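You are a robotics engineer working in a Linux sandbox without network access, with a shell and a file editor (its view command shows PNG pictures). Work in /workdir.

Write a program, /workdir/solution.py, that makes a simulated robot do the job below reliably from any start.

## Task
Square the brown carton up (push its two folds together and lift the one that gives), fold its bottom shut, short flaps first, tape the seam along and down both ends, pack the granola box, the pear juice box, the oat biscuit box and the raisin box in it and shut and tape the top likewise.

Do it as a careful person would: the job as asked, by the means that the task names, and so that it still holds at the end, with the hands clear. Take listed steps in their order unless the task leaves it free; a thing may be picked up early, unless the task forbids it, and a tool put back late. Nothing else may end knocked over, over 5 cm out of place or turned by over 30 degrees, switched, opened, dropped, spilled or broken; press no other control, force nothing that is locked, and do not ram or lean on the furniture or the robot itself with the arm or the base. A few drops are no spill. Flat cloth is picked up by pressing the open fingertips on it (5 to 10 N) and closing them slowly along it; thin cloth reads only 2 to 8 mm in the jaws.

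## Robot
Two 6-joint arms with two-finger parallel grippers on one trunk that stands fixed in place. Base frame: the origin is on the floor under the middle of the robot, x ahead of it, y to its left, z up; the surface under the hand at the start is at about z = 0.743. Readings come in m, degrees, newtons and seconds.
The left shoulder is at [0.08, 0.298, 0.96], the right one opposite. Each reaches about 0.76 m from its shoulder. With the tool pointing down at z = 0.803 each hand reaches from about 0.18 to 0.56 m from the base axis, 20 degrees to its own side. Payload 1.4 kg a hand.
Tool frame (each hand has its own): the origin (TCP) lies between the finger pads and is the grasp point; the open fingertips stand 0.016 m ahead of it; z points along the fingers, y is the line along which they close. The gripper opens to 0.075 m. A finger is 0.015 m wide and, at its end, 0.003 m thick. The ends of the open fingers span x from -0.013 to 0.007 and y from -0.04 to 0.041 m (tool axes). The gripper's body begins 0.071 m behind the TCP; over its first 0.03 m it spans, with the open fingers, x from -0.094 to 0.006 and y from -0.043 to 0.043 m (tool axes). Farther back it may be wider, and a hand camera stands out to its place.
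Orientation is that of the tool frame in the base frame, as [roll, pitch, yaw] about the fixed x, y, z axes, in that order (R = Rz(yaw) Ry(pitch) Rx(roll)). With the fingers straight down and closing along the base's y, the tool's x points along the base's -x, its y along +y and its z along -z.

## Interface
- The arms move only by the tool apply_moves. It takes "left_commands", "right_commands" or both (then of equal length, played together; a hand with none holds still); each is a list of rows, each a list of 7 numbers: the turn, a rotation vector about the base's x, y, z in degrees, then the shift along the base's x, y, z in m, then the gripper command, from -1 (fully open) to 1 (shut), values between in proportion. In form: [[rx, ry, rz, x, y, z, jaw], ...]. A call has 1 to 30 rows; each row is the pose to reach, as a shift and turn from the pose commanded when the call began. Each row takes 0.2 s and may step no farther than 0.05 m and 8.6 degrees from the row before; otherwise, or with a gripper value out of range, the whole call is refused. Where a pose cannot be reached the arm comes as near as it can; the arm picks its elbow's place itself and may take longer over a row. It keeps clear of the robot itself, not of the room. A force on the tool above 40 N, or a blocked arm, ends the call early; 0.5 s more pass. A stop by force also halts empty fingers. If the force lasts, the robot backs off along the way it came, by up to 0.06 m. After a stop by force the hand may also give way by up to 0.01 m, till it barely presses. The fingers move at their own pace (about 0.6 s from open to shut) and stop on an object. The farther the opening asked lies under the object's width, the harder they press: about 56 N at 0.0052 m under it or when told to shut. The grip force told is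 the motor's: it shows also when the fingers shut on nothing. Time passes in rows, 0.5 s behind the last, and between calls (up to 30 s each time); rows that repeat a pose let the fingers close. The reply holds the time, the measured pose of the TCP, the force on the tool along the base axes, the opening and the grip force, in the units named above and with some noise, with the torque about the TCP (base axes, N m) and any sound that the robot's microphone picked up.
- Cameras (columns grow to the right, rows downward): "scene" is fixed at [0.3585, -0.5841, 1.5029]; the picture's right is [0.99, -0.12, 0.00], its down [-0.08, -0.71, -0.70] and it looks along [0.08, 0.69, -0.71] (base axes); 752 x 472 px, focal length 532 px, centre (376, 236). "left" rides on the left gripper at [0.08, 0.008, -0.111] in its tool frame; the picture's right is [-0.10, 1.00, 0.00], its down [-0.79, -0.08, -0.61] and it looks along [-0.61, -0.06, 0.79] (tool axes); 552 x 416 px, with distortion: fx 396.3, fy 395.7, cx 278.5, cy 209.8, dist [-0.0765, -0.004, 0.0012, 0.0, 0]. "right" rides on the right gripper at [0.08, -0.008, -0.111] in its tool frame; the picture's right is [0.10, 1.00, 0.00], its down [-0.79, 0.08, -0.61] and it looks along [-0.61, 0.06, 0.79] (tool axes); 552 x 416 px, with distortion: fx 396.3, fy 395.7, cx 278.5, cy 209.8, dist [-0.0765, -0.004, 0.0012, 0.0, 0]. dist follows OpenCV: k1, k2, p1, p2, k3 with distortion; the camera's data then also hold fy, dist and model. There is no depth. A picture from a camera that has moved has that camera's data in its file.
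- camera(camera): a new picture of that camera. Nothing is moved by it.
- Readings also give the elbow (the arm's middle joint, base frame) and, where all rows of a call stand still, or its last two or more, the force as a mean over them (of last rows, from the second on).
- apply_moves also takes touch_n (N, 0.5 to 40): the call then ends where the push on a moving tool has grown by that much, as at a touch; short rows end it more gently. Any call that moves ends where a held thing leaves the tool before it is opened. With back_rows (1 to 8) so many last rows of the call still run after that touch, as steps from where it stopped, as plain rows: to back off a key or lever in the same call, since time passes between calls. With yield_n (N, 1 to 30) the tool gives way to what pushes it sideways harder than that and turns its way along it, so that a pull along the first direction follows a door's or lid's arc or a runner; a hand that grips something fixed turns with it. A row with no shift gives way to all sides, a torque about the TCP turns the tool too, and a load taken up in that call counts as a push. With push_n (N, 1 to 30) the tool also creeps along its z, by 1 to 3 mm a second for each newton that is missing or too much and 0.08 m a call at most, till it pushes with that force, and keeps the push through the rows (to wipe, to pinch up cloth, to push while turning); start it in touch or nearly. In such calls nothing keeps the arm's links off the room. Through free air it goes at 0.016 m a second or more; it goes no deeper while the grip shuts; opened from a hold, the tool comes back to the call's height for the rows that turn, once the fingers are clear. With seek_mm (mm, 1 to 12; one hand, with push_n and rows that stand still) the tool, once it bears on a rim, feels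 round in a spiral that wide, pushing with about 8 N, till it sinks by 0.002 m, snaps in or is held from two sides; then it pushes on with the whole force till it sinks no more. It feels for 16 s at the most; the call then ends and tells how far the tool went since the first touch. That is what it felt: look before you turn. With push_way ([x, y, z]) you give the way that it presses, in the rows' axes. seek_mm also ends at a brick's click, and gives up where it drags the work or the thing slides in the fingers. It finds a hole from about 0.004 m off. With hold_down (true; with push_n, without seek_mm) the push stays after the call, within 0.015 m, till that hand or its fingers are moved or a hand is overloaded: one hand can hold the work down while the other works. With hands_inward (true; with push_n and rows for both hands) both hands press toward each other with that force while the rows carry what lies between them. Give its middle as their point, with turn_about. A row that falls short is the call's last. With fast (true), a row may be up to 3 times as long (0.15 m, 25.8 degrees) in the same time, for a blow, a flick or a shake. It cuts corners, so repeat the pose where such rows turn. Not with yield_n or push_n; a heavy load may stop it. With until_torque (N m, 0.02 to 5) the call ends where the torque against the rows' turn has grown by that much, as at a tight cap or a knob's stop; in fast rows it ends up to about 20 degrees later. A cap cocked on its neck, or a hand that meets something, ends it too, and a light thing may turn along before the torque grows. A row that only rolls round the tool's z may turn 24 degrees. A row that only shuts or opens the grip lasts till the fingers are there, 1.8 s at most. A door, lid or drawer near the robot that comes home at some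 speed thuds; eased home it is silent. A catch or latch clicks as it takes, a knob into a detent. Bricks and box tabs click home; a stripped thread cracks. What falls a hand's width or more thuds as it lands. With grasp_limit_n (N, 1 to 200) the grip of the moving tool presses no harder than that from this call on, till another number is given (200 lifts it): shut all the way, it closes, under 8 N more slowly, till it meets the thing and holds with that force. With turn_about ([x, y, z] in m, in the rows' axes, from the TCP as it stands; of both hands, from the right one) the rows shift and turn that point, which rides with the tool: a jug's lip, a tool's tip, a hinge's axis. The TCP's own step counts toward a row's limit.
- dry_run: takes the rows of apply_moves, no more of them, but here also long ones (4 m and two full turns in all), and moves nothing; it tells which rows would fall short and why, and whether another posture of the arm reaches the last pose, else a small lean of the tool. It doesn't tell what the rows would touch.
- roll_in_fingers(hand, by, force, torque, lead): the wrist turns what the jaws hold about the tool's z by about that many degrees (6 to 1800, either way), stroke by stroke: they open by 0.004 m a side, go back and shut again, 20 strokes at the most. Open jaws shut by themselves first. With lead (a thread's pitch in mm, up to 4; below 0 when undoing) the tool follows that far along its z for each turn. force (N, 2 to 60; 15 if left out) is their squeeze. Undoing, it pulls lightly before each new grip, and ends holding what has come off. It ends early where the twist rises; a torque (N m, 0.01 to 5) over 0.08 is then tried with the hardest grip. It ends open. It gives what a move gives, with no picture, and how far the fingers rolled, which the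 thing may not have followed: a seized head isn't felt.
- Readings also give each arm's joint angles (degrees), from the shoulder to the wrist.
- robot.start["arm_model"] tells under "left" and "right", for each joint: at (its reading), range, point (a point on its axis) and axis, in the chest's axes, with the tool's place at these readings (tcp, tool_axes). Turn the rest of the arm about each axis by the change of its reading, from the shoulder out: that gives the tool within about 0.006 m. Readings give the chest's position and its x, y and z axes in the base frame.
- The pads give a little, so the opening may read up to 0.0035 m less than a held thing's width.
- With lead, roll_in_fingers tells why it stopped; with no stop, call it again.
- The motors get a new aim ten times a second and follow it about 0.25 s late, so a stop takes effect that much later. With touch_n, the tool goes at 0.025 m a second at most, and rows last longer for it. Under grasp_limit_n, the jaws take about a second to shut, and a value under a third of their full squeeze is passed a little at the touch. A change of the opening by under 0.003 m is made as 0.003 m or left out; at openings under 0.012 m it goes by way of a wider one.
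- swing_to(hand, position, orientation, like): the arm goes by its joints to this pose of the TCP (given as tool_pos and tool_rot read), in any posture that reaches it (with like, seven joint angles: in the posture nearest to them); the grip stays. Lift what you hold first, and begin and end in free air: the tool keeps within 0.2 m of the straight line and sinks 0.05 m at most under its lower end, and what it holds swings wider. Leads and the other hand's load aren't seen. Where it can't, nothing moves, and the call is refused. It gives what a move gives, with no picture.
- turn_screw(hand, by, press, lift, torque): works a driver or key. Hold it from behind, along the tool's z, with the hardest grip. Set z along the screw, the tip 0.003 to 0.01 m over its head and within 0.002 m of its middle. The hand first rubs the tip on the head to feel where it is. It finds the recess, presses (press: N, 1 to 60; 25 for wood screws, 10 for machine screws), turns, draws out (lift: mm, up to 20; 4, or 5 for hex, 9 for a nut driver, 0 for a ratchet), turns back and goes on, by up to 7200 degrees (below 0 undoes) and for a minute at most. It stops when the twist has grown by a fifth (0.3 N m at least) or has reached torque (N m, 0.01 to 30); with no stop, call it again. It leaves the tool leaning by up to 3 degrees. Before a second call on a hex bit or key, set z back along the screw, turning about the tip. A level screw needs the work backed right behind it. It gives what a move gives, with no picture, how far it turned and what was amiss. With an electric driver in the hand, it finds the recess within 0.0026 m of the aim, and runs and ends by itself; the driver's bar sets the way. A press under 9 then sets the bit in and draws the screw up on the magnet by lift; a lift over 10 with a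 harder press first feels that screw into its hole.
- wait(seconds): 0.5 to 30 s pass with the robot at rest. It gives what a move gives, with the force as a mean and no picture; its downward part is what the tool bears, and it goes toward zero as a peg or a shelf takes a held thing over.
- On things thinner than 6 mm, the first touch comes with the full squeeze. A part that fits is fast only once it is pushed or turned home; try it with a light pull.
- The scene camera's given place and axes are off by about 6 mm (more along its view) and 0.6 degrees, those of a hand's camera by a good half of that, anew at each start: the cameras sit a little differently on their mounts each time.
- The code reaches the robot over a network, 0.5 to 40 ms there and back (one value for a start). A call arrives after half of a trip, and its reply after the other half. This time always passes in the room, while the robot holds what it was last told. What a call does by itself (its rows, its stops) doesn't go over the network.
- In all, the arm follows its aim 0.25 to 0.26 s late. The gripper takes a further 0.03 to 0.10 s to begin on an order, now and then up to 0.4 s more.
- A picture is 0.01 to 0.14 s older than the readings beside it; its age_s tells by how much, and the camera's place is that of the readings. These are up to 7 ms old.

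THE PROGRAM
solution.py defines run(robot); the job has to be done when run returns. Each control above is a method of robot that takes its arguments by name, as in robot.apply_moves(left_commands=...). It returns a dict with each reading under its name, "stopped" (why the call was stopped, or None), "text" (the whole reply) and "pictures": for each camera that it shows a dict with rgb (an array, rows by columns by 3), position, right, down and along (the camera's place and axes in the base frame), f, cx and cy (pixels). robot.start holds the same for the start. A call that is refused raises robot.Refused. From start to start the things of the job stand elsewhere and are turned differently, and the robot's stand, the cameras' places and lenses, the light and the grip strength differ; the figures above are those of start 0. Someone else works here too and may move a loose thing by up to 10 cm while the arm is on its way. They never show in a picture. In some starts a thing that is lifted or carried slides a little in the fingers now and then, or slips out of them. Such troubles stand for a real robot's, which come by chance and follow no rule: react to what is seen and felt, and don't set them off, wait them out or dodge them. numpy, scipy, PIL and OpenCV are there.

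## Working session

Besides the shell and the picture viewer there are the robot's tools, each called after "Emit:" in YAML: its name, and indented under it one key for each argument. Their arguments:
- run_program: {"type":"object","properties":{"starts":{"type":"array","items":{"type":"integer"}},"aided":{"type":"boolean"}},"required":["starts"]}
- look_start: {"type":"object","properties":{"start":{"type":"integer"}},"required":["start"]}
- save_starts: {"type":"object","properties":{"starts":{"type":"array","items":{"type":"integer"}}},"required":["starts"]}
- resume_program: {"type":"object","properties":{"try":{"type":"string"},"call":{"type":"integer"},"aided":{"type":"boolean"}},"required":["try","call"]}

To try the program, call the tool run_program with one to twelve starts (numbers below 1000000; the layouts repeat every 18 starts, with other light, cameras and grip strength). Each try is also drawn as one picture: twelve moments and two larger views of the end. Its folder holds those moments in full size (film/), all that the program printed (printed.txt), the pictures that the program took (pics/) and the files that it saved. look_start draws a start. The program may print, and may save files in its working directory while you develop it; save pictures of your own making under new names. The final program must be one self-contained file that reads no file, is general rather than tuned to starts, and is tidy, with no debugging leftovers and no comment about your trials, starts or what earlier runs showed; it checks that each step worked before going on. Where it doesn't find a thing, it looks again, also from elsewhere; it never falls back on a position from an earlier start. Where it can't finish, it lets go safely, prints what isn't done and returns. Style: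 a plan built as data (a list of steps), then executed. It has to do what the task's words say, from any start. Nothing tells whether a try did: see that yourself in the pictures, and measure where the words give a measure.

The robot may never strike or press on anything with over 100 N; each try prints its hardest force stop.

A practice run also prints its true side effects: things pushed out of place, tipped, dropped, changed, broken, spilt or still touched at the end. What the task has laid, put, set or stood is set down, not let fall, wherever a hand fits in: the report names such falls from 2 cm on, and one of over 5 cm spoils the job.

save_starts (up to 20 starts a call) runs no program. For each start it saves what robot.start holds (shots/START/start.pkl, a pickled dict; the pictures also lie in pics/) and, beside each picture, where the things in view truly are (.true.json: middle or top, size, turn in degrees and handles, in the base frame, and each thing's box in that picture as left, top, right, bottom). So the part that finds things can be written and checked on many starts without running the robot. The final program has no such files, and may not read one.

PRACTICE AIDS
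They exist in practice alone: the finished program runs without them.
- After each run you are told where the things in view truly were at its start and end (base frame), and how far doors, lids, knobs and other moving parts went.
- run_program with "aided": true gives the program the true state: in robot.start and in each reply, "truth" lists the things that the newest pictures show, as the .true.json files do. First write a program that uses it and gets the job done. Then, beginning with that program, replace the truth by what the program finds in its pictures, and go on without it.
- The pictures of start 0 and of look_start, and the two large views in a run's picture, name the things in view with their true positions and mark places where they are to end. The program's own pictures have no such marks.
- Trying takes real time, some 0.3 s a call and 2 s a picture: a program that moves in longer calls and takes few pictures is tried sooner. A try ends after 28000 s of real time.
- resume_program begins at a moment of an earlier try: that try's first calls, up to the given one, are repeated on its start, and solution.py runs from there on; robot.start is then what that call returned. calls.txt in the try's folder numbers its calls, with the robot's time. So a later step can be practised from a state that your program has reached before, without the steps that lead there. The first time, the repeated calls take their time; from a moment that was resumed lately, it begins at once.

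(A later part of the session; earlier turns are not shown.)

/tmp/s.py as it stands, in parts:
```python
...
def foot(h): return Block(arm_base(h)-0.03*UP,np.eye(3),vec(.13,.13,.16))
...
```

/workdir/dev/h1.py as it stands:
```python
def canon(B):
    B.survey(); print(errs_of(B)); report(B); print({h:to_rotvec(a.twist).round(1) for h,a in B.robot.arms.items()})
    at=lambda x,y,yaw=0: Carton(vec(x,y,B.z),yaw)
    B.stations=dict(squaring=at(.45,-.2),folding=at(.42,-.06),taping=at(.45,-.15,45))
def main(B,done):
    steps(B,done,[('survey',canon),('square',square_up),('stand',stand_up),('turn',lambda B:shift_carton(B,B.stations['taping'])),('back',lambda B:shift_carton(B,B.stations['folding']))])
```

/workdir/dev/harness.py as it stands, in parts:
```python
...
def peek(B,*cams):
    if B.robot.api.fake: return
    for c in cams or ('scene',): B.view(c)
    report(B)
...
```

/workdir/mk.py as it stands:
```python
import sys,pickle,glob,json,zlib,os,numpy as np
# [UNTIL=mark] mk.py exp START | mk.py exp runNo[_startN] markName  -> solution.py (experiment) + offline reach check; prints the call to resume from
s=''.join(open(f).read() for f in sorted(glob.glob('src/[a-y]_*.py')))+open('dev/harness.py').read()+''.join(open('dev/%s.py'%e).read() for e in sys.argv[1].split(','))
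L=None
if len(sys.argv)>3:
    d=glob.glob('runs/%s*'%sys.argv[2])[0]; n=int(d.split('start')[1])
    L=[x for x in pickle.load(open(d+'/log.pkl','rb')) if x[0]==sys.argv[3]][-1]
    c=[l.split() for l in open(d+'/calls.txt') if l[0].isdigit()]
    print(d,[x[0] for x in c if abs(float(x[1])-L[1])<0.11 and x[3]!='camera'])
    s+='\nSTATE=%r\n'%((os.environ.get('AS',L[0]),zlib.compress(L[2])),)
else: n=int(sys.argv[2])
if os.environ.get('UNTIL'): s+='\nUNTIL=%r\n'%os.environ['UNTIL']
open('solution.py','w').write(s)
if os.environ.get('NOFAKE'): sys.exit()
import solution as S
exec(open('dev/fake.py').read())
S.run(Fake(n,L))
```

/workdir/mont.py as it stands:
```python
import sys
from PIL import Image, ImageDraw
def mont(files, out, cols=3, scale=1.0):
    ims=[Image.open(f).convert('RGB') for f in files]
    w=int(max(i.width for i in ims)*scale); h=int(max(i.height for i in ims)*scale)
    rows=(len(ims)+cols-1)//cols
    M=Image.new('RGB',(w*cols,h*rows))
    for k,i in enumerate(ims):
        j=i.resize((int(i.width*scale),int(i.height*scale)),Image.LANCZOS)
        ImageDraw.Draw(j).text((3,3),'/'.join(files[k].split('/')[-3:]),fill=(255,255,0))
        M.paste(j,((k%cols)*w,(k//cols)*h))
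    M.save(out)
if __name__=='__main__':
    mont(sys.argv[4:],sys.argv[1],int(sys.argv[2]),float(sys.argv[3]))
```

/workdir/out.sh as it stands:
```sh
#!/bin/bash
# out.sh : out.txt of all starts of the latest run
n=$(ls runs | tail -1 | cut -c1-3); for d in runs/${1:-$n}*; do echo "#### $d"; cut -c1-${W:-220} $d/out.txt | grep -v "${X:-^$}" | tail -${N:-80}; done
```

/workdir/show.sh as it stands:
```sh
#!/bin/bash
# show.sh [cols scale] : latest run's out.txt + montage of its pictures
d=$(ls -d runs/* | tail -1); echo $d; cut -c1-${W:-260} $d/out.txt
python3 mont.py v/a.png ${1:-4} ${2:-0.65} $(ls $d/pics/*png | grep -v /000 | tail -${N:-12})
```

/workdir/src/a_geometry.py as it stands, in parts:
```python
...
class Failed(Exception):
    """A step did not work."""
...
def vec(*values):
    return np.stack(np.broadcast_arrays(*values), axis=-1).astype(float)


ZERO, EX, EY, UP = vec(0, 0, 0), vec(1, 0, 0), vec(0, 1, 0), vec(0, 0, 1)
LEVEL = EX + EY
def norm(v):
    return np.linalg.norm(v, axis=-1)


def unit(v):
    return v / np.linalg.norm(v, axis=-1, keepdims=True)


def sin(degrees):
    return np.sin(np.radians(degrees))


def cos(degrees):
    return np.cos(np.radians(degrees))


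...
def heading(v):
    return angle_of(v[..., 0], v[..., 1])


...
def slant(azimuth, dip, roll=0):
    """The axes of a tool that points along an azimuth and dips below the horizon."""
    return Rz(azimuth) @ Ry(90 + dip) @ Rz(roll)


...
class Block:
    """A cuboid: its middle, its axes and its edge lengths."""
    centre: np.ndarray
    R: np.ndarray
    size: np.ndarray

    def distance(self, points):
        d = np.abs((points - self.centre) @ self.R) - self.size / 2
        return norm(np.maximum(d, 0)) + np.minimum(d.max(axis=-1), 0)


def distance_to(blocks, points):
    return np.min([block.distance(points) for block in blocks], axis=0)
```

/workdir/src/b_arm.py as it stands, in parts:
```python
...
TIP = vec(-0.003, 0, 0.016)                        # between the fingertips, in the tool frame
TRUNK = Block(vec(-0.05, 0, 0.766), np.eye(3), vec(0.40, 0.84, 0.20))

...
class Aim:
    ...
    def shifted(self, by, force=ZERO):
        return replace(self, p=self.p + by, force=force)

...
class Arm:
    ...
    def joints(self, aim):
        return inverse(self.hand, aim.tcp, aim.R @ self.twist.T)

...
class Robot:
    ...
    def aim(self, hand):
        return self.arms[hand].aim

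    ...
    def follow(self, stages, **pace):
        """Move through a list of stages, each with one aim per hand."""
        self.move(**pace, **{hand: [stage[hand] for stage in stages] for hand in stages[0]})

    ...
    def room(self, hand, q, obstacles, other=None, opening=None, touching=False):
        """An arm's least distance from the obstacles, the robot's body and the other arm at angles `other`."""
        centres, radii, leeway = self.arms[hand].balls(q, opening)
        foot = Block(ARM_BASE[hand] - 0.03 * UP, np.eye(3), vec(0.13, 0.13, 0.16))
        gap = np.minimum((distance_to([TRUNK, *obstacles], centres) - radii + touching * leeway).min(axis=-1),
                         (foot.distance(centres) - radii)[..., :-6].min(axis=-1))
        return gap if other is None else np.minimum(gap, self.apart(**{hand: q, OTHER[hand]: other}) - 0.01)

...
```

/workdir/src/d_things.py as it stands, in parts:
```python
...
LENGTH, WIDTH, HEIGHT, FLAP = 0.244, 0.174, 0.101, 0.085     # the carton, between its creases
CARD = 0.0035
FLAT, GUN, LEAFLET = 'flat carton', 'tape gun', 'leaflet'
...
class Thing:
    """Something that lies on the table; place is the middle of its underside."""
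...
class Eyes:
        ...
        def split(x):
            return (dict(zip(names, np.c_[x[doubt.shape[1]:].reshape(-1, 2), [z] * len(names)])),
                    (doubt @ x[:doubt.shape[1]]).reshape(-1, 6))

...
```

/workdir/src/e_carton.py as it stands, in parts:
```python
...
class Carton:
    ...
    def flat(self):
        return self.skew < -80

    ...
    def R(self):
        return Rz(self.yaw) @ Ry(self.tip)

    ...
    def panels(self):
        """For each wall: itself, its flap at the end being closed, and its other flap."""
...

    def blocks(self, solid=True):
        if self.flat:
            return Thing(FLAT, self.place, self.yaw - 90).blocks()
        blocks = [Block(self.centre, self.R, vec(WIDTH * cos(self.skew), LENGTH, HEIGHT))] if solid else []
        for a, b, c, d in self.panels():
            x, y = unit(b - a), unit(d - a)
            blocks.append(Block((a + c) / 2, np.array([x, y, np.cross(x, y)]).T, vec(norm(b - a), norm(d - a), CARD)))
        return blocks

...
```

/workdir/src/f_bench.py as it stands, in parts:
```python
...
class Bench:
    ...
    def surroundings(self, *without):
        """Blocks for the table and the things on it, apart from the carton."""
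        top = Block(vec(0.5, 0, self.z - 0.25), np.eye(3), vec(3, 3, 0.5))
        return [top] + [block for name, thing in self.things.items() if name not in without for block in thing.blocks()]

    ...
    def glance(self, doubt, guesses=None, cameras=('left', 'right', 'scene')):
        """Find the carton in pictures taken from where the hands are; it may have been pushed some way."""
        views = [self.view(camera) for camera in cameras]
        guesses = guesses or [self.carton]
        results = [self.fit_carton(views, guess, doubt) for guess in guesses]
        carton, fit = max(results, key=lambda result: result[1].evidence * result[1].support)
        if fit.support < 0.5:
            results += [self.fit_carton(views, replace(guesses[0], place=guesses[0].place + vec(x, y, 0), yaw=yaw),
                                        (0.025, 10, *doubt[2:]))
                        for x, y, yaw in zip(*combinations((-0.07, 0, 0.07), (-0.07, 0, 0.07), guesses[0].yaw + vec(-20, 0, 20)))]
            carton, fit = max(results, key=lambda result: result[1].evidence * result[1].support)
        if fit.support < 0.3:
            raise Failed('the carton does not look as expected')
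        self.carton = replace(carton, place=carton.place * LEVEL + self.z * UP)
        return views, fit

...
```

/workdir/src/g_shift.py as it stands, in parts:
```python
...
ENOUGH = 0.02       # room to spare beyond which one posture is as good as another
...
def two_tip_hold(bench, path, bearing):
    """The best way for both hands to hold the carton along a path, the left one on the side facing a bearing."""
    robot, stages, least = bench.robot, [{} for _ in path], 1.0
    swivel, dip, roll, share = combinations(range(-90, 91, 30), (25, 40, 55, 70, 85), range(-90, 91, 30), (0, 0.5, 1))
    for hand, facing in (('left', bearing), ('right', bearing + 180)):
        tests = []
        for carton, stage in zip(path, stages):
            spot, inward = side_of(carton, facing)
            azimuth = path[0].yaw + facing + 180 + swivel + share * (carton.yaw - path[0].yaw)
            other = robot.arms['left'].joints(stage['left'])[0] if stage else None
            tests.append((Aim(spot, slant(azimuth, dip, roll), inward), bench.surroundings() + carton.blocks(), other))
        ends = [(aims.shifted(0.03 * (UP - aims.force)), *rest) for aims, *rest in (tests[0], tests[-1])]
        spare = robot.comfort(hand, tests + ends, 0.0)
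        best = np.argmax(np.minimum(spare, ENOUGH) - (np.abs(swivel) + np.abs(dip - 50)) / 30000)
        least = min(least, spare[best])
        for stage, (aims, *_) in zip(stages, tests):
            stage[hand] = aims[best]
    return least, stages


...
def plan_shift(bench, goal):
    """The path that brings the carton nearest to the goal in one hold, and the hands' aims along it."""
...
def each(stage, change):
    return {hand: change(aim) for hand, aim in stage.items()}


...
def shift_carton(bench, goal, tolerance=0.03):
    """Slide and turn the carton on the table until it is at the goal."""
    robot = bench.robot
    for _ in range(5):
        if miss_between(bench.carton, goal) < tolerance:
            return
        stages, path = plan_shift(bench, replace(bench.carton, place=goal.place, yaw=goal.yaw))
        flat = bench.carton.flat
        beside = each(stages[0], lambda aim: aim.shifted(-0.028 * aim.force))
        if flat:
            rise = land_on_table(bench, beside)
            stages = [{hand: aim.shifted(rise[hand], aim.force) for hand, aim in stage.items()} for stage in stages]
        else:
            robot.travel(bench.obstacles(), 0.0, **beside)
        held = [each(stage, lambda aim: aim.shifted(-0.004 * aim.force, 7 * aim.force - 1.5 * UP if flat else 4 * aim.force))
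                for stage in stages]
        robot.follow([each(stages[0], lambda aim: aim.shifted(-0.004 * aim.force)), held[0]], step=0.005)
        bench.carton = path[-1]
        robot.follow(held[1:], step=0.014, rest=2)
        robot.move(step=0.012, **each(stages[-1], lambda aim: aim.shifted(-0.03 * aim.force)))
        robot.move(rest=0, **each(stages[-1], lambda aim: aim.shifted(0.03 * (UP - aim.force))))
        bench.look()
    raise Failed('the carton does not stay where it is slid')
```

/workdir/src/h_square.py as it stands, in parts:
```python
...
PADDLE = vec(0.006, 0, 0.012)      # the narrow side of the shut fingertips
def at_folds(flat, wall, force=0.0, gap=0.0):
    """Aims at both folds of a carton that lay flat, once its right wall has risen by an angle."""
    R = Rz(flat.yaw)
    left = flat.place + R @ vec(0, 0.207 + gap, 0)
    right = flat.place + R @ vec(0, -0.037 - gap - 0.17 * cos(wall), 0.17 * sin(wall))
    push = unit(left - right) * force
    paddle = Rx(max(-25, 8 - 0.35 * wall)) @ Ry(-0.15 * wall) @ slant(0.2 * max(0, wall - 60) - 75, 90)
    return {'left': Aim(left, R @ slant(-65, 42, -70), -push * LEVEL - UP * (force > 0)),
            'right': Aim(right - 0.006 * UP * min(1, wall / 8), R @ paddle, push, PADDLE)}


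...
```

View /workdir/runs/045_start14/film.png

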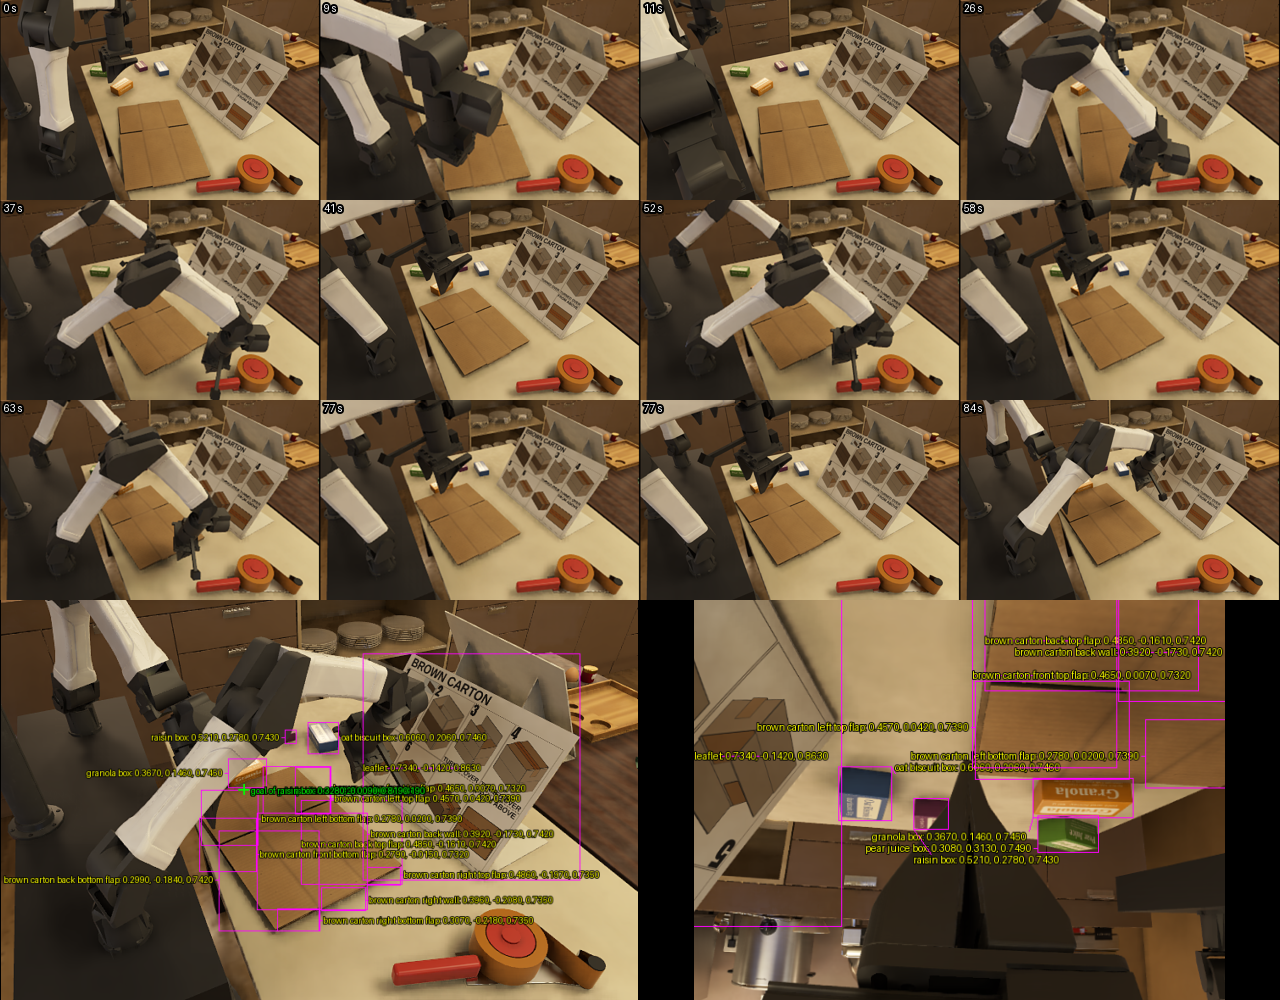

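```bash
cd /workdir && sed -n 20,34p runs/045_start14/calls.txt | cut -c1-200; ls runs/045_start14 runs/045_start14/film
```

```text
20 17.0 s camera
21 26.0 s apply_moves
22 27.0 s apply_moves
23 29.1 s apply_moves
24 31.2 s apply_moves
25 34.6 s apply_moves
26 36.2 s apply_moves
27 37.1 s apply_moves
28 40.7 s apply_moves
29 40.7 s camera
30 40.7 s camera
31 40.8 s camera
32 44.1 s apply_moves
33 45.0 s apply_moves
34 47.2 s apply_moves
runs/045_start14:
calls.txt
film
film.png
log.pkl
out.txt
pics
pics.pkl
printed.txt
solution.py

runs/045_start14/film:
00_0s.png
01_9s.png
02_11s.png
03_26s.png
04_37s.png
05_41s.png
06_52s.png
07_58s.png
08_63s.png
09_77s.png
10_77s.png
11_84s.png
```

```bash
cd /workdir && cat > dev/h2.py <<'E'
def descr(R): z=R[:,2]; az=heading(z); dip=-np.degrees(np.arcsin(z[2])); return np.round([az,dip,heading((slant(az,dip).T@R)[:,0])])
def main(B,done):
    robot=B.robot
    stages,path=plan_shift(B,B.stations['squaring']); print([(c.place,c.yaw) for c in path][::2]); print([{h:(a.p,descr(a.R),a.force) for h,a in s.items()} for s in stages[::4]])
    _p=robot.play
    def play(*a,**k):
        _p(*a,**k); robot.api.verbose=True
        if robot.aim('left').p[2]<0.75: peek(B,'left','right')
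    robot.play=play
    def look(): raise Failed('stop')
    B.look=look
    shift_carton(B,B.stations['squaring'])
E
python3 mk.py h2 045_start14 survey | cut -c1-700
```

```text
runs/045_start14 ['18']
[(array([ 0.38 , -0.218,  0.733]), np.float64(-14.758555526459133)), (array([ 0.415, -0.209,  0.733]), np.float64(-7.379277763229567)), (array([ 0.45 , -0.2  ,  0.733]), np.float64(0.0))]
[{'left': (array([ 0.433, -0.016,  0.733]), array([-105.,   55.,  -90.]), array([-0.255, -0.967, -0.   ])), 'right': (array([ 0.326, -0.42 ,  0.733]), array([75., 70., 30.]), array([ 0.255,  0.967, -0.   ]))}, {'left': (array([0.45 , 0.009, 0.733]), array([-105.,   55.,  -90.]), array([-0., -1., -0.])), 'right': (array([ 0.45 , -0.409,  0.733]), array([75., 70., 30.]), array([ 0.,  1., -0.]))}]
  File "/workdir/solution.py", line 1385, in main
    shift_carton(B,B.stations['squaring'])
  File "/workdir/solution.py", line 1176, in shift_carton
    bench.look()
  File "/workdir/solution.py", line 1383, in look
    def look(): raise Failed('stop')
solution.Failed: stop

== mark end 31.0 cpu 0
```

Emit:
resume_program:
  try: "045_start14"
  call: 20
  aided: true

```text
start 14: the program ran to its end; ended at 32 s after 15 calls; force stops 0; side effects: none; picture: runs/046_start14/film.png
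truly, at the start (base frame, m): brown carton middle [0.406, -0.132, 0.732], turned -104.0 degrees; granola box middle [0.365, 0.134, 0.749], turned 25.0 degrees; brown carton inside top [0.362, -0.121, 0.819], turned -104.0 degrees; pear juice box middle [0.308, 0.313, 0.749], turned 147.0 degrees; oat biscuit box middle [0.606, 0.206, 0.746], turned 83.0 degrees; raisin box middle [0.521, 0.278, 0.743], turned 93.0 degrees; brown carton left bottom flap middle [0.327, -0.076, 0.739], turned to 0.0 degrees (shut 90.0, open 0.0); brown carton front bottom flap middle [0.315, -0.109, 0.732], turned to 0.0 degrees (shut 90.0, open 0.0); brown carton left wall middle [0.414, -0.098, 0.739], turned to 2.0 degrees (shut 90.0, open 0.0); brown carton back bottom flap middle [0.272, -0.274, 0.742], turned to 0.0 degrees (shut 90.0, open 0.0); brown carton right bottom flap middle [0.267, -0.309, 0.735], turned to -0.0 degrees (shut 90.0, open 0.0); brown carton back wall middle [0.363, -0.297, 0.742], turned to 178.0 degrees (shut 90.0, open 0.0); brown carton left top flap middle [0.502, -0.121, 0.739], turned to 0.0 degrees (shut 90.0, open 0.0); brown carton front top flap middle [0.497, -0.156, 0.732], turned to 0.0 degrees (shut 90.0, open 0.0); brown carton right wall middle [0.355, -0.331, 0.735], turned to 2.0 degrees (shut 90.0, open 0.0); brown carton back top flap middle [0.454, -0.32, 0.742], turned to 0.0 degrees (shut 90.0, open 0.0)
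truly, at the end (base frame, m): brown carton middle [0.38, -0.048, 0.732], turned -84.0 degrees; granola box middle [0.365, 0.134, 0.749], turned 25.0 degrees; pear juice box middle [0.308, 0.313, 0.749], turned 147.0 degrees; oat biscuit box middle [0.606, 0.206, 0.746], turned 83.0 degrees; raisin box middle [0.521, 0.278, 0.743], turned 93.0 degrees; brown carton left top flap middle [0.466, -0.004, 0.739], turned to 0.3 degrees (shut 90.0, open 0.0); brown carton left wall middle [0.377, -0.013, 0.739], turned to 2.0 degrees (shut 90.0, open 0.0); brown carton front top flap middle [0.474, -0.038, 0.732], turned to -0.0 degrees (shut 90.0, open 0.0); red tape gun middle [0.546, -0.501, 0.76], turned -19.0 degrees; brown carton left bottom flap middle [0.287, -0.022, 0.739], turned to 0.0 degrees (shut 90.0, open 0.0); brown carton front bottom flap middle [0.287, -0.057, 0.732], turned to 0.0 degrees (shut 90.0, open 0.0); brown carton right wall middle [0.401, -0.252, 0.735], turned to 2.0 degrees (shut 90.0, open 0.0); brown carton right top flap middle [0.49, -0.243, 0.735], turned to -0.0 degrees (shut 90.0, open 0.0); brown carton right bottom flap middle [0.311, -0.26, 0.735], turned to -0.0 degrees (shut 90.0, open 0.0); brown carton back wall middle [0.397, -0.217, 0.742], turned to 178.0 degrees (shut 90.0, open 0.0); brown carton back top flap middle [0.49, -0.207, 0.742], turned to 0.0 degrees (shut 90.0, open 0.0)
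truly, parts that move: brown carton left bottom flap turns from 90 (shut) to 0 (open) degrees: 0 at the start, 0 to 0 on the way, 0 at the end; brown carton front bottom flap turns from 90 (shut) to 0 (open) degrees: 0 at the start, 0 to 0 on the way, 0 at the end; brown carton left wall turns from 90 (shut) to 0 (open) degrees: 2 at the start, 2 to 2 on the way, 2 at the end; brown carton back bottom flap turns from 90 (shut) to 0 (open) degrees: 0 at the start, 0 to 0 on the way, 0 at the end; brown carton right bottom flap turns from 90 (shut) to 0 (open) degrees: -0 at the start, -0 to -0 on the way, -0 at the end; brown carton back wall turns from 90 (shut) to 0 (open) degrees: 178 at the start, 178 to 178 on the way, 178 at the end; brown carton left top flap turns from 90 (shut) to 0 (open) degrees: 0 at the start, 0 to 0.3 on the way, 0.3 at the end; brown carton front top flap turns from 90 (shut) to 0 (open) degrees: 0 at the start, 0 to 0 on the way, -0 at the end
```

```bash
cd /workdir && ./show.sh 4 0.6 | tail -n +4
```

```text
  t=21.9 l [0.436 0.013 0.754] err [-4.  3. -1.] F [1. 0. 0.] op 0.0
  t=21.9 r [ 0.312 -0.447  0.753] err [-7.  1. -2.] F [-1.  1.  2.] op 0.0
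  t=24.1 l [0.439 0.012 0.732] err [-1.  1.  5.] F [-2.  0.  4.] op 0.0
  t=24.1 r [ 0.317 -0.45   0.734] err [-2. -2.  7.] F [-2. -1.  9.] op 0.0
   peek#2 t=24 [ 0.38  -0.218] yaw -15 skew -88 n0 f0 l0 r0  | err [-5. -4.  1.] -0 wall 2.0 
  t=26.3 l [ 0.425 -0.042  0.748] err [ -9. -30.  15.] F [-5.  2.  2.] op 0.0
  t=26.3 r [ 0.325 -0.396  0.737] err [-0. 28.  3.] F [-0.  0.  0.] op 0.0
   peek#4 t=26 [ 0.38  -0.218] yaw -15 skew -88 n0 f0 l0 r0  | err [-11. -27.   1.] 1 wall 2.0 
  t=29.7 l [ 0.45  -0.019  0.745] err [  0. -32.  13.] F [-8.  2.  2.] op 0.0
  t=29.7 r [ 0.442 -0.375  0.735] err [-8. 38.  2.] F [-4.  1.  2.] op 0.0
   peek#6 t=30 [ 0.45 -0.2 ] yaw 0 skew -88 n0 f0 l0 r0  | err [ 64. -32.   1.] -3 wall 2.0 
  t=31.1 l [0.447 0.027 0.741] err [ -3. -11.   9.] F [ 7. -4.  0.] op 0.0
  t=31.1 r [ 0.451 -0.439  0.738] err [1. 0. 5.] F [-4.  3.  1.] op 0.0
   peek#8 t=31 [ 0.45 -0.2 ] yaw 0 skew -88 n0 f0 l0 r0  | err [ 62. -68.   1.] -6 wall 2.0 
  t=31.9 l [0.446 0.036 0.754] err [-4. -3. -8.] F [-1. -2. -2.] op 0.0
  t=31.9 r [ 0.449 -0.438  0.758] err [-1.  1. -5.] F [-1.  1. -2.] op 0.0
  File "solution.py", line 1385, in main
    shift_carton(B,B.stations['squaring'])
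  File "solution.py", line 1176, in shift_carton
    bench.look()
  File "solution.py", line 1383, in look
    def look(): raise Failed('stop')
<run_path>.Failed: stop

== mark end 31.9 cpu 0
```

```bash
cd /workdir && python3 - <<'E'
def sub(f,a,b,n=1):
    s=open(f).read(); assert s.count(a)>=1,(f,a); open(f,'w').write(s.replace(a,b))
open('ed.py','w').write('''import glob
def sub(f,a,b):
    f=glob.glob('/workdir/src/%s_*'%f)[0] if len(f)==1 else f
    s=open(f).read(); assert s.count(a)==1,(f,s.count(a),a); open(f,'w').write(s.replace(a,b))
def redef(f,head,new):
    """replace the def/class that starts with `head` (incl. its indentation) by new"""
    f=glob.glob('/workdir/src/%s_*'%f)[0] if len(f)==1 else f
    L=open(f).read().split('\\n'); I=[i for i,l in enumerate(L) if l.startswith(head)]; assert len(I)==1,(f,head,I); i=I[0]; d=len(head)-len(head.lstrip()); j=i+1
    while j<len(L) and (not L[j].strip() or len(L[j])-len(L[j].lstrip())>d): j+=1
    while not L[j-1].strip(): j-=1
    open(f,'w').write('\\n'.join(L[:i]+new.strip('\\n').split('\\n')+L[j:]))
''')
E
python3 - <<'E'
from ed import *
sub('a','''    size: np.ndarray

    def distance''','''    size: np.ndarray
    touchable: bool = False       # whether the fingers are meant to come right up to it

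    def distance''')
sub('b','''        gap = np.minimum((distance_to([TRUNK, *obstacles], centres) - radii + touching * leeway).min(axis=-1),
                         (foot.distance(centres) - radii)[..., :-6].min(axis=-1))''','''        gaps = [block.distance(centres) - radii + leeway * (touching and block.touchable) for block in [TRUNK, *obstacles]]
        gap = np.minimum(np.min(gaps, axis=(0, -1)), (foot.distance(centres) - radii)[..., :-6].min(axis=-1))''')
sub('b','vec(0.40, 0.84, 0.20))','vec(0.42, 0.86, 0.22))')
sub('f','vec(3, 3, 0.5))','vec(3, 3, 0.5), touchable=True)')
redef('e','    def blocks','''    def blocks(self, solid=True):
        if self.flat:
            return [replace(Thing(FLAT, self.place, self.yaw - 90).blocks()[0], touchable=True)]
        blocks = [Block(self.centre, self.R, vec(WIDTH * cos(self.skew), LENGTH, HEIGHT), True)] if solid else []
        for a, b, c, d in self.panels():
            x, y = unit(b - a), unit(d - a)
            blocks.append(Block((a + c) / 2, np.array([x, y, np.cross(x, y)]).T, vec(norm(b - a), norm(d - a), CARD), True))
        return blocks''')
sub('g','''        best = np.argmax(np.minimum(spare, ENOUGH) - (np.abs(swivel) + np.abs(dip - 50)) / 30000)''','''        # A tip that leans into its push rises as the wrist gives, and would slip over a flat carton.
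        awkward = np.abs(cos(swivel) * sin(2 * dip)) / 100 if path[0].flat else np.abs(dip - 50) / 30000
        best = np.argmax(np.minimum(spare, ENOUGH) - awkward - np.abs(swivel) / 30000)''')
sub('g','''        held = [each(stage, lambda aim: aim.shifted(-0.004 * aim.force, 7 * aim.force - 1.5 * UP if flat else 4 * aim.force))
                for stage in stages]
        robot.follow([each(stages[0], lambda aim: aim.shifted(-0.004 * aim.force)), held[0]], step=0.005)''','''        squeeze, press = (7, 3 * UP) if flat else (3.5, ZERO)
        held = [each(stage, lambda aim: replace(aim, force=squeeze * aim.force - press)) for stage in stages]
        robot.follow([each(stages[0], lambda aim: replace(aim, force=-press)), held[0]], step=0.005)''')
sub('h',"-push * LEVEL - UP * (force > 0))","-push * LEVEL - 3 * UP * (gap == 0))")
sub('h',"R @ paddle, push, PADDLE)","R @ paddle, push - 2 * UP * (gap + wall == 0), PADDLE)")
sub('f','fit.support < 0.5:','fit.support < 0.55:'); sub('f','fit.support < 0.3:','fit.support < 0.38:')
E
python3 mk.py h1 14
```

```text
kinematics ok, cpu 2
```

Emit:
run_program:
  starts: [14,17]
  aided: true

```text
start 14: the program ran to its end; ended at 213 s after 112 calls; force stops 0; side effects: none; picture: runs/047_start14/film.png
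truly, at the start (base frame, m): brown carton middle [0.406, -0.132, 0.732], turned -104.0 degrees; granola box middle [0.365, 0.134, 0.749], turned 25.0 degrees; brown carton inside top [0.362, -0.121, 0.819], turned -104.0 degrees; pear juice box middle [0.308, 0.313, 0.749], turned 147.0 degrees; oat biscuit box middle [0.606, 0.206, 0.746], turned 83.0 degrees; raisin box middle [0.521, 0.278, 0.743], turned 93.0 degrees; brown carton left bottom flap middle [0.327, -0.076, 0.739], turned to 0.0 degrees (shut 90.0, open 0.0); brown carton front bottom flap middle [0.315, -0.109, 0.732], turned to 0.0 degrees (shut 90.0, open 0.0); brown carton left wall middle [0.414, -0.098, 0.739], turned to 2.0 degrees (shut 90.0, open 0.0); brown carton back bottom flap middle [0.272, -0.274, 0.742], turned to 0.0 degrees (shut 90.0, open 0.0); brown carton right bottom flap middle [0.267, -0.309, 0.735], turned to -0.0 degrees (shut 90.0, open 0.0); brown carton back wall middle [0.363, -0.297, 0.742], turned to 178.0 degrees (shut 90.0, open 0.0); brown carton left top flap middle [0.502, -0.121, 0.739], turned to 0.0 degrees (shut 90.0, open 0.0); brown carton front top flap middle [0.497, -0.156, 0.732], turned to 0.0 degrees (shut 90.0, open 0.0); brown carton right wall middle [0.355, -0.331, 0.735], turned to 2.0 degrees (shut 90.0, open 0.0); brown carton back top flap middle [0.454, -0.32, 0.742], turned to 0.0 degrees (shut 90.0, open 0.0)
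truly, at the end (base frame, m): brown carton middle [0.375, -0.083, 0.867], turned -61.0 degrees; granola box middle [0.365, 0.134, 0.749], turned 25.0 degrees; pear juice box middle [0.308, 0.313, 0.749], turned 147.0 degrees; oat biscuit box middle [0.606, 0.206, 0.746], turned 83.0 degrees; raisin box middle [0.521, 0.278, 0.743], turned 93.0 degrees; brown carton front bottom flap middle [0.375, -0.083, 0.961], turned to 0.3 degrees (shut 90.0, open 0.0); brown carton left bottom flap middle [0.403, 0.034, 0.957], turned to 0.0 degrees (shut 90.0, open 0.0); brown carton right bottom flap middle [0.519, -0.179, 0.957], turned to -0.0 degrees (shut 90.0, open 0.0); brown carton left wall middle [0.403, 0.034, 0.867], turned to 67.6 degrees (shut 90.0, open 0.0); brown carton back bottom flap middle [0.546, -0.062, 0.961], turned to 1.0 degrees (shut 90.0, open 0.0); brown carton right wall middle [0.52, -0.179, 0.867], turned to 67.6 degrees (shut 90.0, open 0.0); brown carton front top flap middle [0.376, -0.083, 0.773], turned to 1.1 degrees (shut 90.0, open 0.0); brown carton left top flap middle [0.403, 0.034, 0.777], turned to -0.0 degrees (shut 90.0, open 0.0); brown carton back wall middle [0.547, -0.062, 0.867], turned to 112.4 degrees (shut 90.0, open 0.0); brown carton right top flap middle [0.519, -0.179, 0.777], turned to 0.0 degrees (shut 90.0, open 0.0)
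truly, parts that move: brown carton left bottom flap turns from 90 (shut) to 0 (open) degrees: 0 at the start, 0 to 0 on the way, 0 at the end; brown carton front bottom flap turns from 90 (shut) to 0 (open) degrees: 0 at the start, 0 to 0.3 on the way, 0.3 at the end; brown carton left wall turns from 90 (shut) to 0 (open) degrees: 2 at the start, 2 to 135 on the way, 67.6 at the end; brown carton back bottom flap turns from 90 (shut) to 0 (open) degrees: 0 at the start, -7.7 to 8 on the way, 1 at the end; brown carton right bottom flap turns from 90 (shut) to 0 (open) degrees: -0 at the start, -0 to -0 on the way, -0 at the end; brown carton back wall turns from 90 (shut) to 0 (open) degrees: 178 at the start, 45 to 178 on the way, 112.4 at the end; brown carton left top flap turns from 90 (shut) to 0 (open) degrees: 0 at the start, 0 to 0 on the way, -0 at the end; brown carton front top flap turns from 90 (shut) to 0 (open) degrees: 0 at the start, 0 to 2.8 on the way, 1.1 at the end

start 17: the program ran to its end; ended at 143 s after 76 calls; force stops 0; side effects: none; picture: runs/047_start17/film.png
truly, at the start (base frame, m): brown carton middle [0.449, -0.088, 0.733], turned -69.0 degrees; granola box middle [0.242, 0.072, 0.75], turned -106.0 degrees; brown carton inside top [0.408, -0.104, 0.82], turned -69.0 degrees; pear juice box middle [0.348, 0.309, 0.75], turned -173.0 degrees; oat biscuit box middle [0.485, 0.124, 0.747], turned 19.0 degrees; raisin box middle [0.484, 0.244, 0.744], turned -112.0 degrees; brown carton left bottom flap middle [0.353, -0.087, 0.74], turned to 0.0 degrees (shut 90.0, open 0.0); brown carton front bottom flap middle [0.362, -0.122, 0.733], turned to 0.0 degrees (shut 90.0, open 0.0); brown carton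 left wall middle [0.437, -0.055, 0.74], turned to 2.0 degrees (shut 90.0, open 0.0); brown carton back bottom flap middle [0.423, -0.28, 0.743], turned to 0.0 degrees (shut 90.0, open 0.0); brown carton left top flap middle [0.521, -0.023, 0.74], turned to 0.0 degrees (shut 90.0, open 0.0); brown carton front top flap middle [0.537, -0.054, 0.733], turned to 0.0 degrees (shut 90.0, open 0.0); brown carton back wall middle [0.511, -0.246, 0.743], turned to 178.0 degrees (shut 90.0, open 0.0); brown carton right bottom flap middle [0.439, -0.311, 0.736], turned to -0.0 degrees (shut 90.0, open 0.0); brown carton right wall middle [0.523, -0.279, 0.736], turned to 2.0 degrees (shut 90.0, open 0.0); brown carton back top flap middle [0.598, -0.212, 0.743], turned to 0.0 degrees (shut 90.0, open 0.0)
truly, at the end (base frame, m): brown carton middle [0.339, -0.076, 0.868], turned -55.0 degrees; granola box middle [0.242, 0.072, 0.75], turned -106.0 degrees; brown carton inside top [0.41, -0.026, 0.913], turned -55.0 degrees; pear juice box middle [0.348, 0.309, 0.75], turned -173.0 degrees; oat biscuit box middle [0.489, 0.128, 0.747], turned 16.0 degrees; brown carton front bottom flap middle [0.34, -0.076, 0.962], turned to 0.3 degrees (shut 90.0, open 0.0); brown carton left bottom flap middle [0.356, 0.036, 0.958], turned to 0.0 degrees (shut 90.0, open 0.0); brown carton right bottom flap middle [0.494, -0.164, 0.958], turned to -0.0 degrees (shut 90.0, open 0.0); brown carton left wall middle [0.356, 0.036, 0.868], turned to 62.3 degrees (shut 90.0, open 0.0); brown carton back bottom flap middle [0.511, -0.052, 0.962], turned to 0.9 degrees (shut 90.0, open 0.0); brown carton right wall middle [0.495, -0.164, 0.868], turned to 62.3 degrees (shut 90.0, open 0.0);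 brown carton front top flap middle [0.34, -0.075, 0.774], turned to 1.1 degrees (shut 90.0, open 0.0); brown carton left top flap middle [0.356, 0.036, 0.778], turned to -0.0 degrees (shut 90.0, open 0.0); brown carton back wall middle [0.511, -0.051, 0.868], turned to 117.7 degrees (shut 90.0, open 0.0); brown carton right top flap middle [0.494, -0.164, 0.778], turned to 0.0 degrees (shut 90.0, open 0.0); brown carton back top flap middle [0.511, -0.052, 0.774], turned to 0.5 degrees (shut 90.0, open 0.0)
truly, parts that move: brown carton left bottom flap turns from 90 (shut) to 0 (open) degrees: 0 at the start, 0 to 0 on the way, 0 at the end; brown carton front bottom flap turns from 90 (shut) to 0 (open) degrees: 0 at the start, 0 to 0.3 on the way, 0.3 at the end; brown carton left wall turns from 90 (shut) to 0 (open) degrees: 2 at the start, 2 to 135 on the way, 62.3 at the end; brown carton back bottom flap turns from 90 (shut) to 0 (open) degrees: 0 at the start, -9.1 to 7.7 on the way, 0.9 at the end; brown carton left top flap turns from 90 (shut) to 0 (open) degrees: 0 at the start, 0 to 0 on the way, -0 at the end; brown carton front top flap turns from 90 (shut) to 0 (open) degrees: 0 at the start, 0 to 1.8 on the way, 1.1 at the end; brown carton back wall turns from 90 (shut) to 0 (open) degrees: 178 at the start, 45 to 178 on the way, 117.7 at the end; brown carton right bottom flap turns from 90 (shut) to 0 (open) degrees: -0 at the start, -0 to -0 on the way, -0 at the end
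```

```bash
cd /workdir && ./out.sh
```

```text
#### runs/047_start14
gran -2,-4,-0 | pear -1,-3,-0 | oat  -2,-8,-2 | rais -1,-6,-3 | z 2
   peek#14 t=17 [ 0.38  -0.219] yaw -15 skew -88 n0 f0 l0 r0  | err [-5. -4.  1.] -0 wall 2.0 
{'left': array([-0.6,  0.9, -1.1]), 'right': array([0.2, 2. , 2.8])}
== mark survey 17.0 cpu 5
   see#17 t=40 [ 0.449 -0.203] yaw -0 skew -88 n0 f0 l0 r0 sup 0.81/120 | err [-4. -3.  1.] -0 wall 2.0 
   see#20 t=81 [ 0.453 -0.066] yaw 1 skew -0 n-1 f-1 l-1 r1 sup 0.58/153 | err [-3. -3.  3.] -0 wall 90.2 
== mark square 80.8 cpu 6
   see#23 t=102 [ 0.422 -0.06 ] yaw 3 skew -0 n2 f1 l-1 r-0 sup 0.59/160 | err [0. 0. 1.] 0 wall 89.3 ft=2
== mark stand 101.9 cpu 6
   see#26 t=121 [ 0.451 -0.143] yaw 45 skew -2 n0 f1 l2 r-0 sup 0.63/171 | err [-1.  0.  1.] -1 wall 87.7 
== mark turn 120.8 cpu 7
   see#29 t=139 [ 0.459 -0.073] yaw 29 skew -21 n2 f1 l1 r0 sup 0.56/163 | err [-2. -0.  1.] -1 wall 67.6 
   see#32 t=159 [ 0.462 -0.072] yaw 29 skew -22 n0 f1 l0 r-0 sup 0.57/168 | err [1. 1. 1.] -1 wall 67.6 
   see#35 t=177 [ 0.461 -0.072] yaw 29 skew -22 n1 f1 l0 r0 sup 0.58/172 | err [-0.  1.  1.] -1 wall 67.6 
   see#38 t=196 [ 0.462 -0.072] yaw 29 skew -22 n0 f1 l0 r-0 sup 0.57/172 | err [0. 1. 1.] -1 wall 67.6 
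   see#41 t=213 [ 0.462 -0.072] yaw 29 skew -22 n0 f1 l0 r0 sup 0.57/172 | err [1. 0. 1.] -1 wall 67.6 
  File "solution.py", line 1375, in steps
    f(B); mark(B,n)
  File "solution.py", line 1382, in <lambda>
    steps(B,done,[('survey',canon),('square',square_up),('stand',stand_up),('turn',lambda B:shift_carton(B,B.stations['taping'])),('back',lambda B:shift_carton(B,B.statio
  File "solution.py", line 1180, in shift_carton
    raise Failed('the carton does not stay where it is slid')
<run_path>.Failed: the carton does not stay where it is slid
== mark end 213.3 cpu 19
#### runs/047_start17
gran -1,-2,-0 | pear 1,1,-0 | oat  1,-1,-1 | rais 0,1,-0 | tape 12,-0,1 | z -1
   peek#14 t=19 [ 0.48  -0.168] yaw 21 skew -88 n0 f0 l0 r0  | err [ 0. -1. -3.] 0 wall 2.0 
{'left': array([-1.3,  0.9, -0.1]), 'right': array([0.6, 2.3, 1.5])}
== mark survey 19.2 cpu 6
   see#17 t=43 [ 0.449 -0.192] yaw 1 skew -88 n0 f0 l0 r0 sup 0.78/120 | err [-1. -2. -3.] 0 wall 2.0 
   see#20 t=84 [ 0.446 -0.059] yaw 2 skew 0 n-2 f-1 l-1 r2 sup 0.58/156 | err [-1. -0. -1.] 0 wall 90.3 
== mark square 84.3 cpu 6
   see#23 t=106 [ 0.42  -0.058] yaw 3 skew -0 n2 f1 l-2 r2 sup 0.55/158 | err [ 1.  2. -2.] 1 wall 89.6 ft=2
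== mark stand 105.6 cpu 8
   see#26 t=126 [ 0.452 -0.144] yaw 43 skew 1 n1 f0 l-0 r1 sup 0.60/175 | err [ 2.  2. -2.] 0 wall 90.8 
== mark turn 125.8 cpu 9
   peek#29 t=143 [ 0.42 -0.06] yaw 0 skew 1 n1 f0 l-0 r1  | err [-6.  4. -2.] -35 wall 62.3 
  File "solution.py", line 1082, in look
    self.glance(doubt, guesses)
  File "solution.py", line 1347, in _g
    try: views,fit=_glance(B,*a,**k)
  File "solution.py", line 1075, in glance
    raise Failed('the carton does not look as expected')
<run_path>.Failed: the carton does not look as expected
== mark end 143.2 cpu 11
```

```bash
cd /workdir && cat > dev/h2.py <<'E'
def descr(R): z=R[:,2]; az=heading(z); dip=-np.degrees(np.arcsin(z[2])); return np.round([az,dip,heading((slant(az,dip).T@R)[:,0])])
def main(B,done):
    g=B.stations['folding' if done=='turn' else 'taping']
    stages,path=plan_shift(B,replace(B.carton,place=g.place,yaw=g.yaw)); print([(c.place,round(c.yaw)) for c in path][::2])
    for s in stages[::2]: print({h:(a.p,descr(a.R),B.robot.arms[h].joints(a)[0].round()) for h,a in s.items()})
    print('Error')
E
python3 mk.py h2 047_start14 turn | sed 's/array//g'; python3 mk.py h2 047_start14 stand | sed 's/array//g'; python3 mont.py v/a.png 3 0.6 $(ls runs/047_start14/pics/*png | tail -18 | head -6)
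```

```text
runs/047_start14 ['64']
[(([ 0.451, -0.143,  0.733]), 45), (([ 0.435, -0.101,  0.733]), 23), (([ 0.42 , -0.06 ,  0.733]), 0)]
{'left': (([ 0.362, -0.054,  0.888]), ([-45.,  55., -90.]), ([-45.,  16., 116.,  13.,  -1., -89.])), 'right': (([ 0.54 , -0.231,  0.888]), ([75., 25., 60.]), ([-11.,  49.,  72.,  46., -66., -20.]))}
{'left': (([0.387, 0.014, 0.888]), ([-56.,  55., -90.]), ([-30.,  14., 117.,  16.,  14., -68.])), 'right': (([ 0.483, -0.217,  0.888]), ([75., 25., 60.]), ([-11.,  37.,  94.,  36., -66., -19.]))}
{'left': (([0.42 , 0.065, 0.888]), ([-67.,  55., -90.]), ([-19.,  20., 107.,  26.,  25., -47.])), 'right': (([ 0.42 , -0.185,  0.888]), ([75., 25., 60.]), ([ -8.,  23., 117.,  20., -65., -12.]))}
Error
== mark end 120.8 cpu 0

runs/047_start14 ['55']
[(([ 0.422, -0.06 ,  0.733]), 3), (([ 0.436, -0.105,  0.733]), 24), (([ 0.45 , -0.15 ,  0.733]), 45)]
{'left': (([0.415, 0.063, 0.888]), ([-87.,  40., -90.]), ([-14.,  29., 103.,  28.,  47., -25.])), 'right': (([ 0.429, -0.182,  0.888]), ([33., 40., 90.]), ([  3.,   1., 143., -12., -21.,  67.]))}
{'left': (([0.386, 0.007, 0.888]), ([-66.,  40., -90.]), ([-26.,  15., 127.,  -6.,  29., -61.])), 'right': (([ 0.486, -0.217,  0.888]), ([54., 40., 90.]), ([ -8.,  23., 113.,  13., -41.,  39.]))}
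{'left': (([ 0.363, -0.063,  0.888]), ([-45.,  40., -90.]), ([-46.,  14., 131., -15.,  -1., -89.])), 'right': (([ 0.537, -0.237,  0.888]), ([75., 40., 90.]), ([-10.,  50.,  65.,  55., -50.,   8.]))}
Error
== mark end 101.9 cpu 0
```

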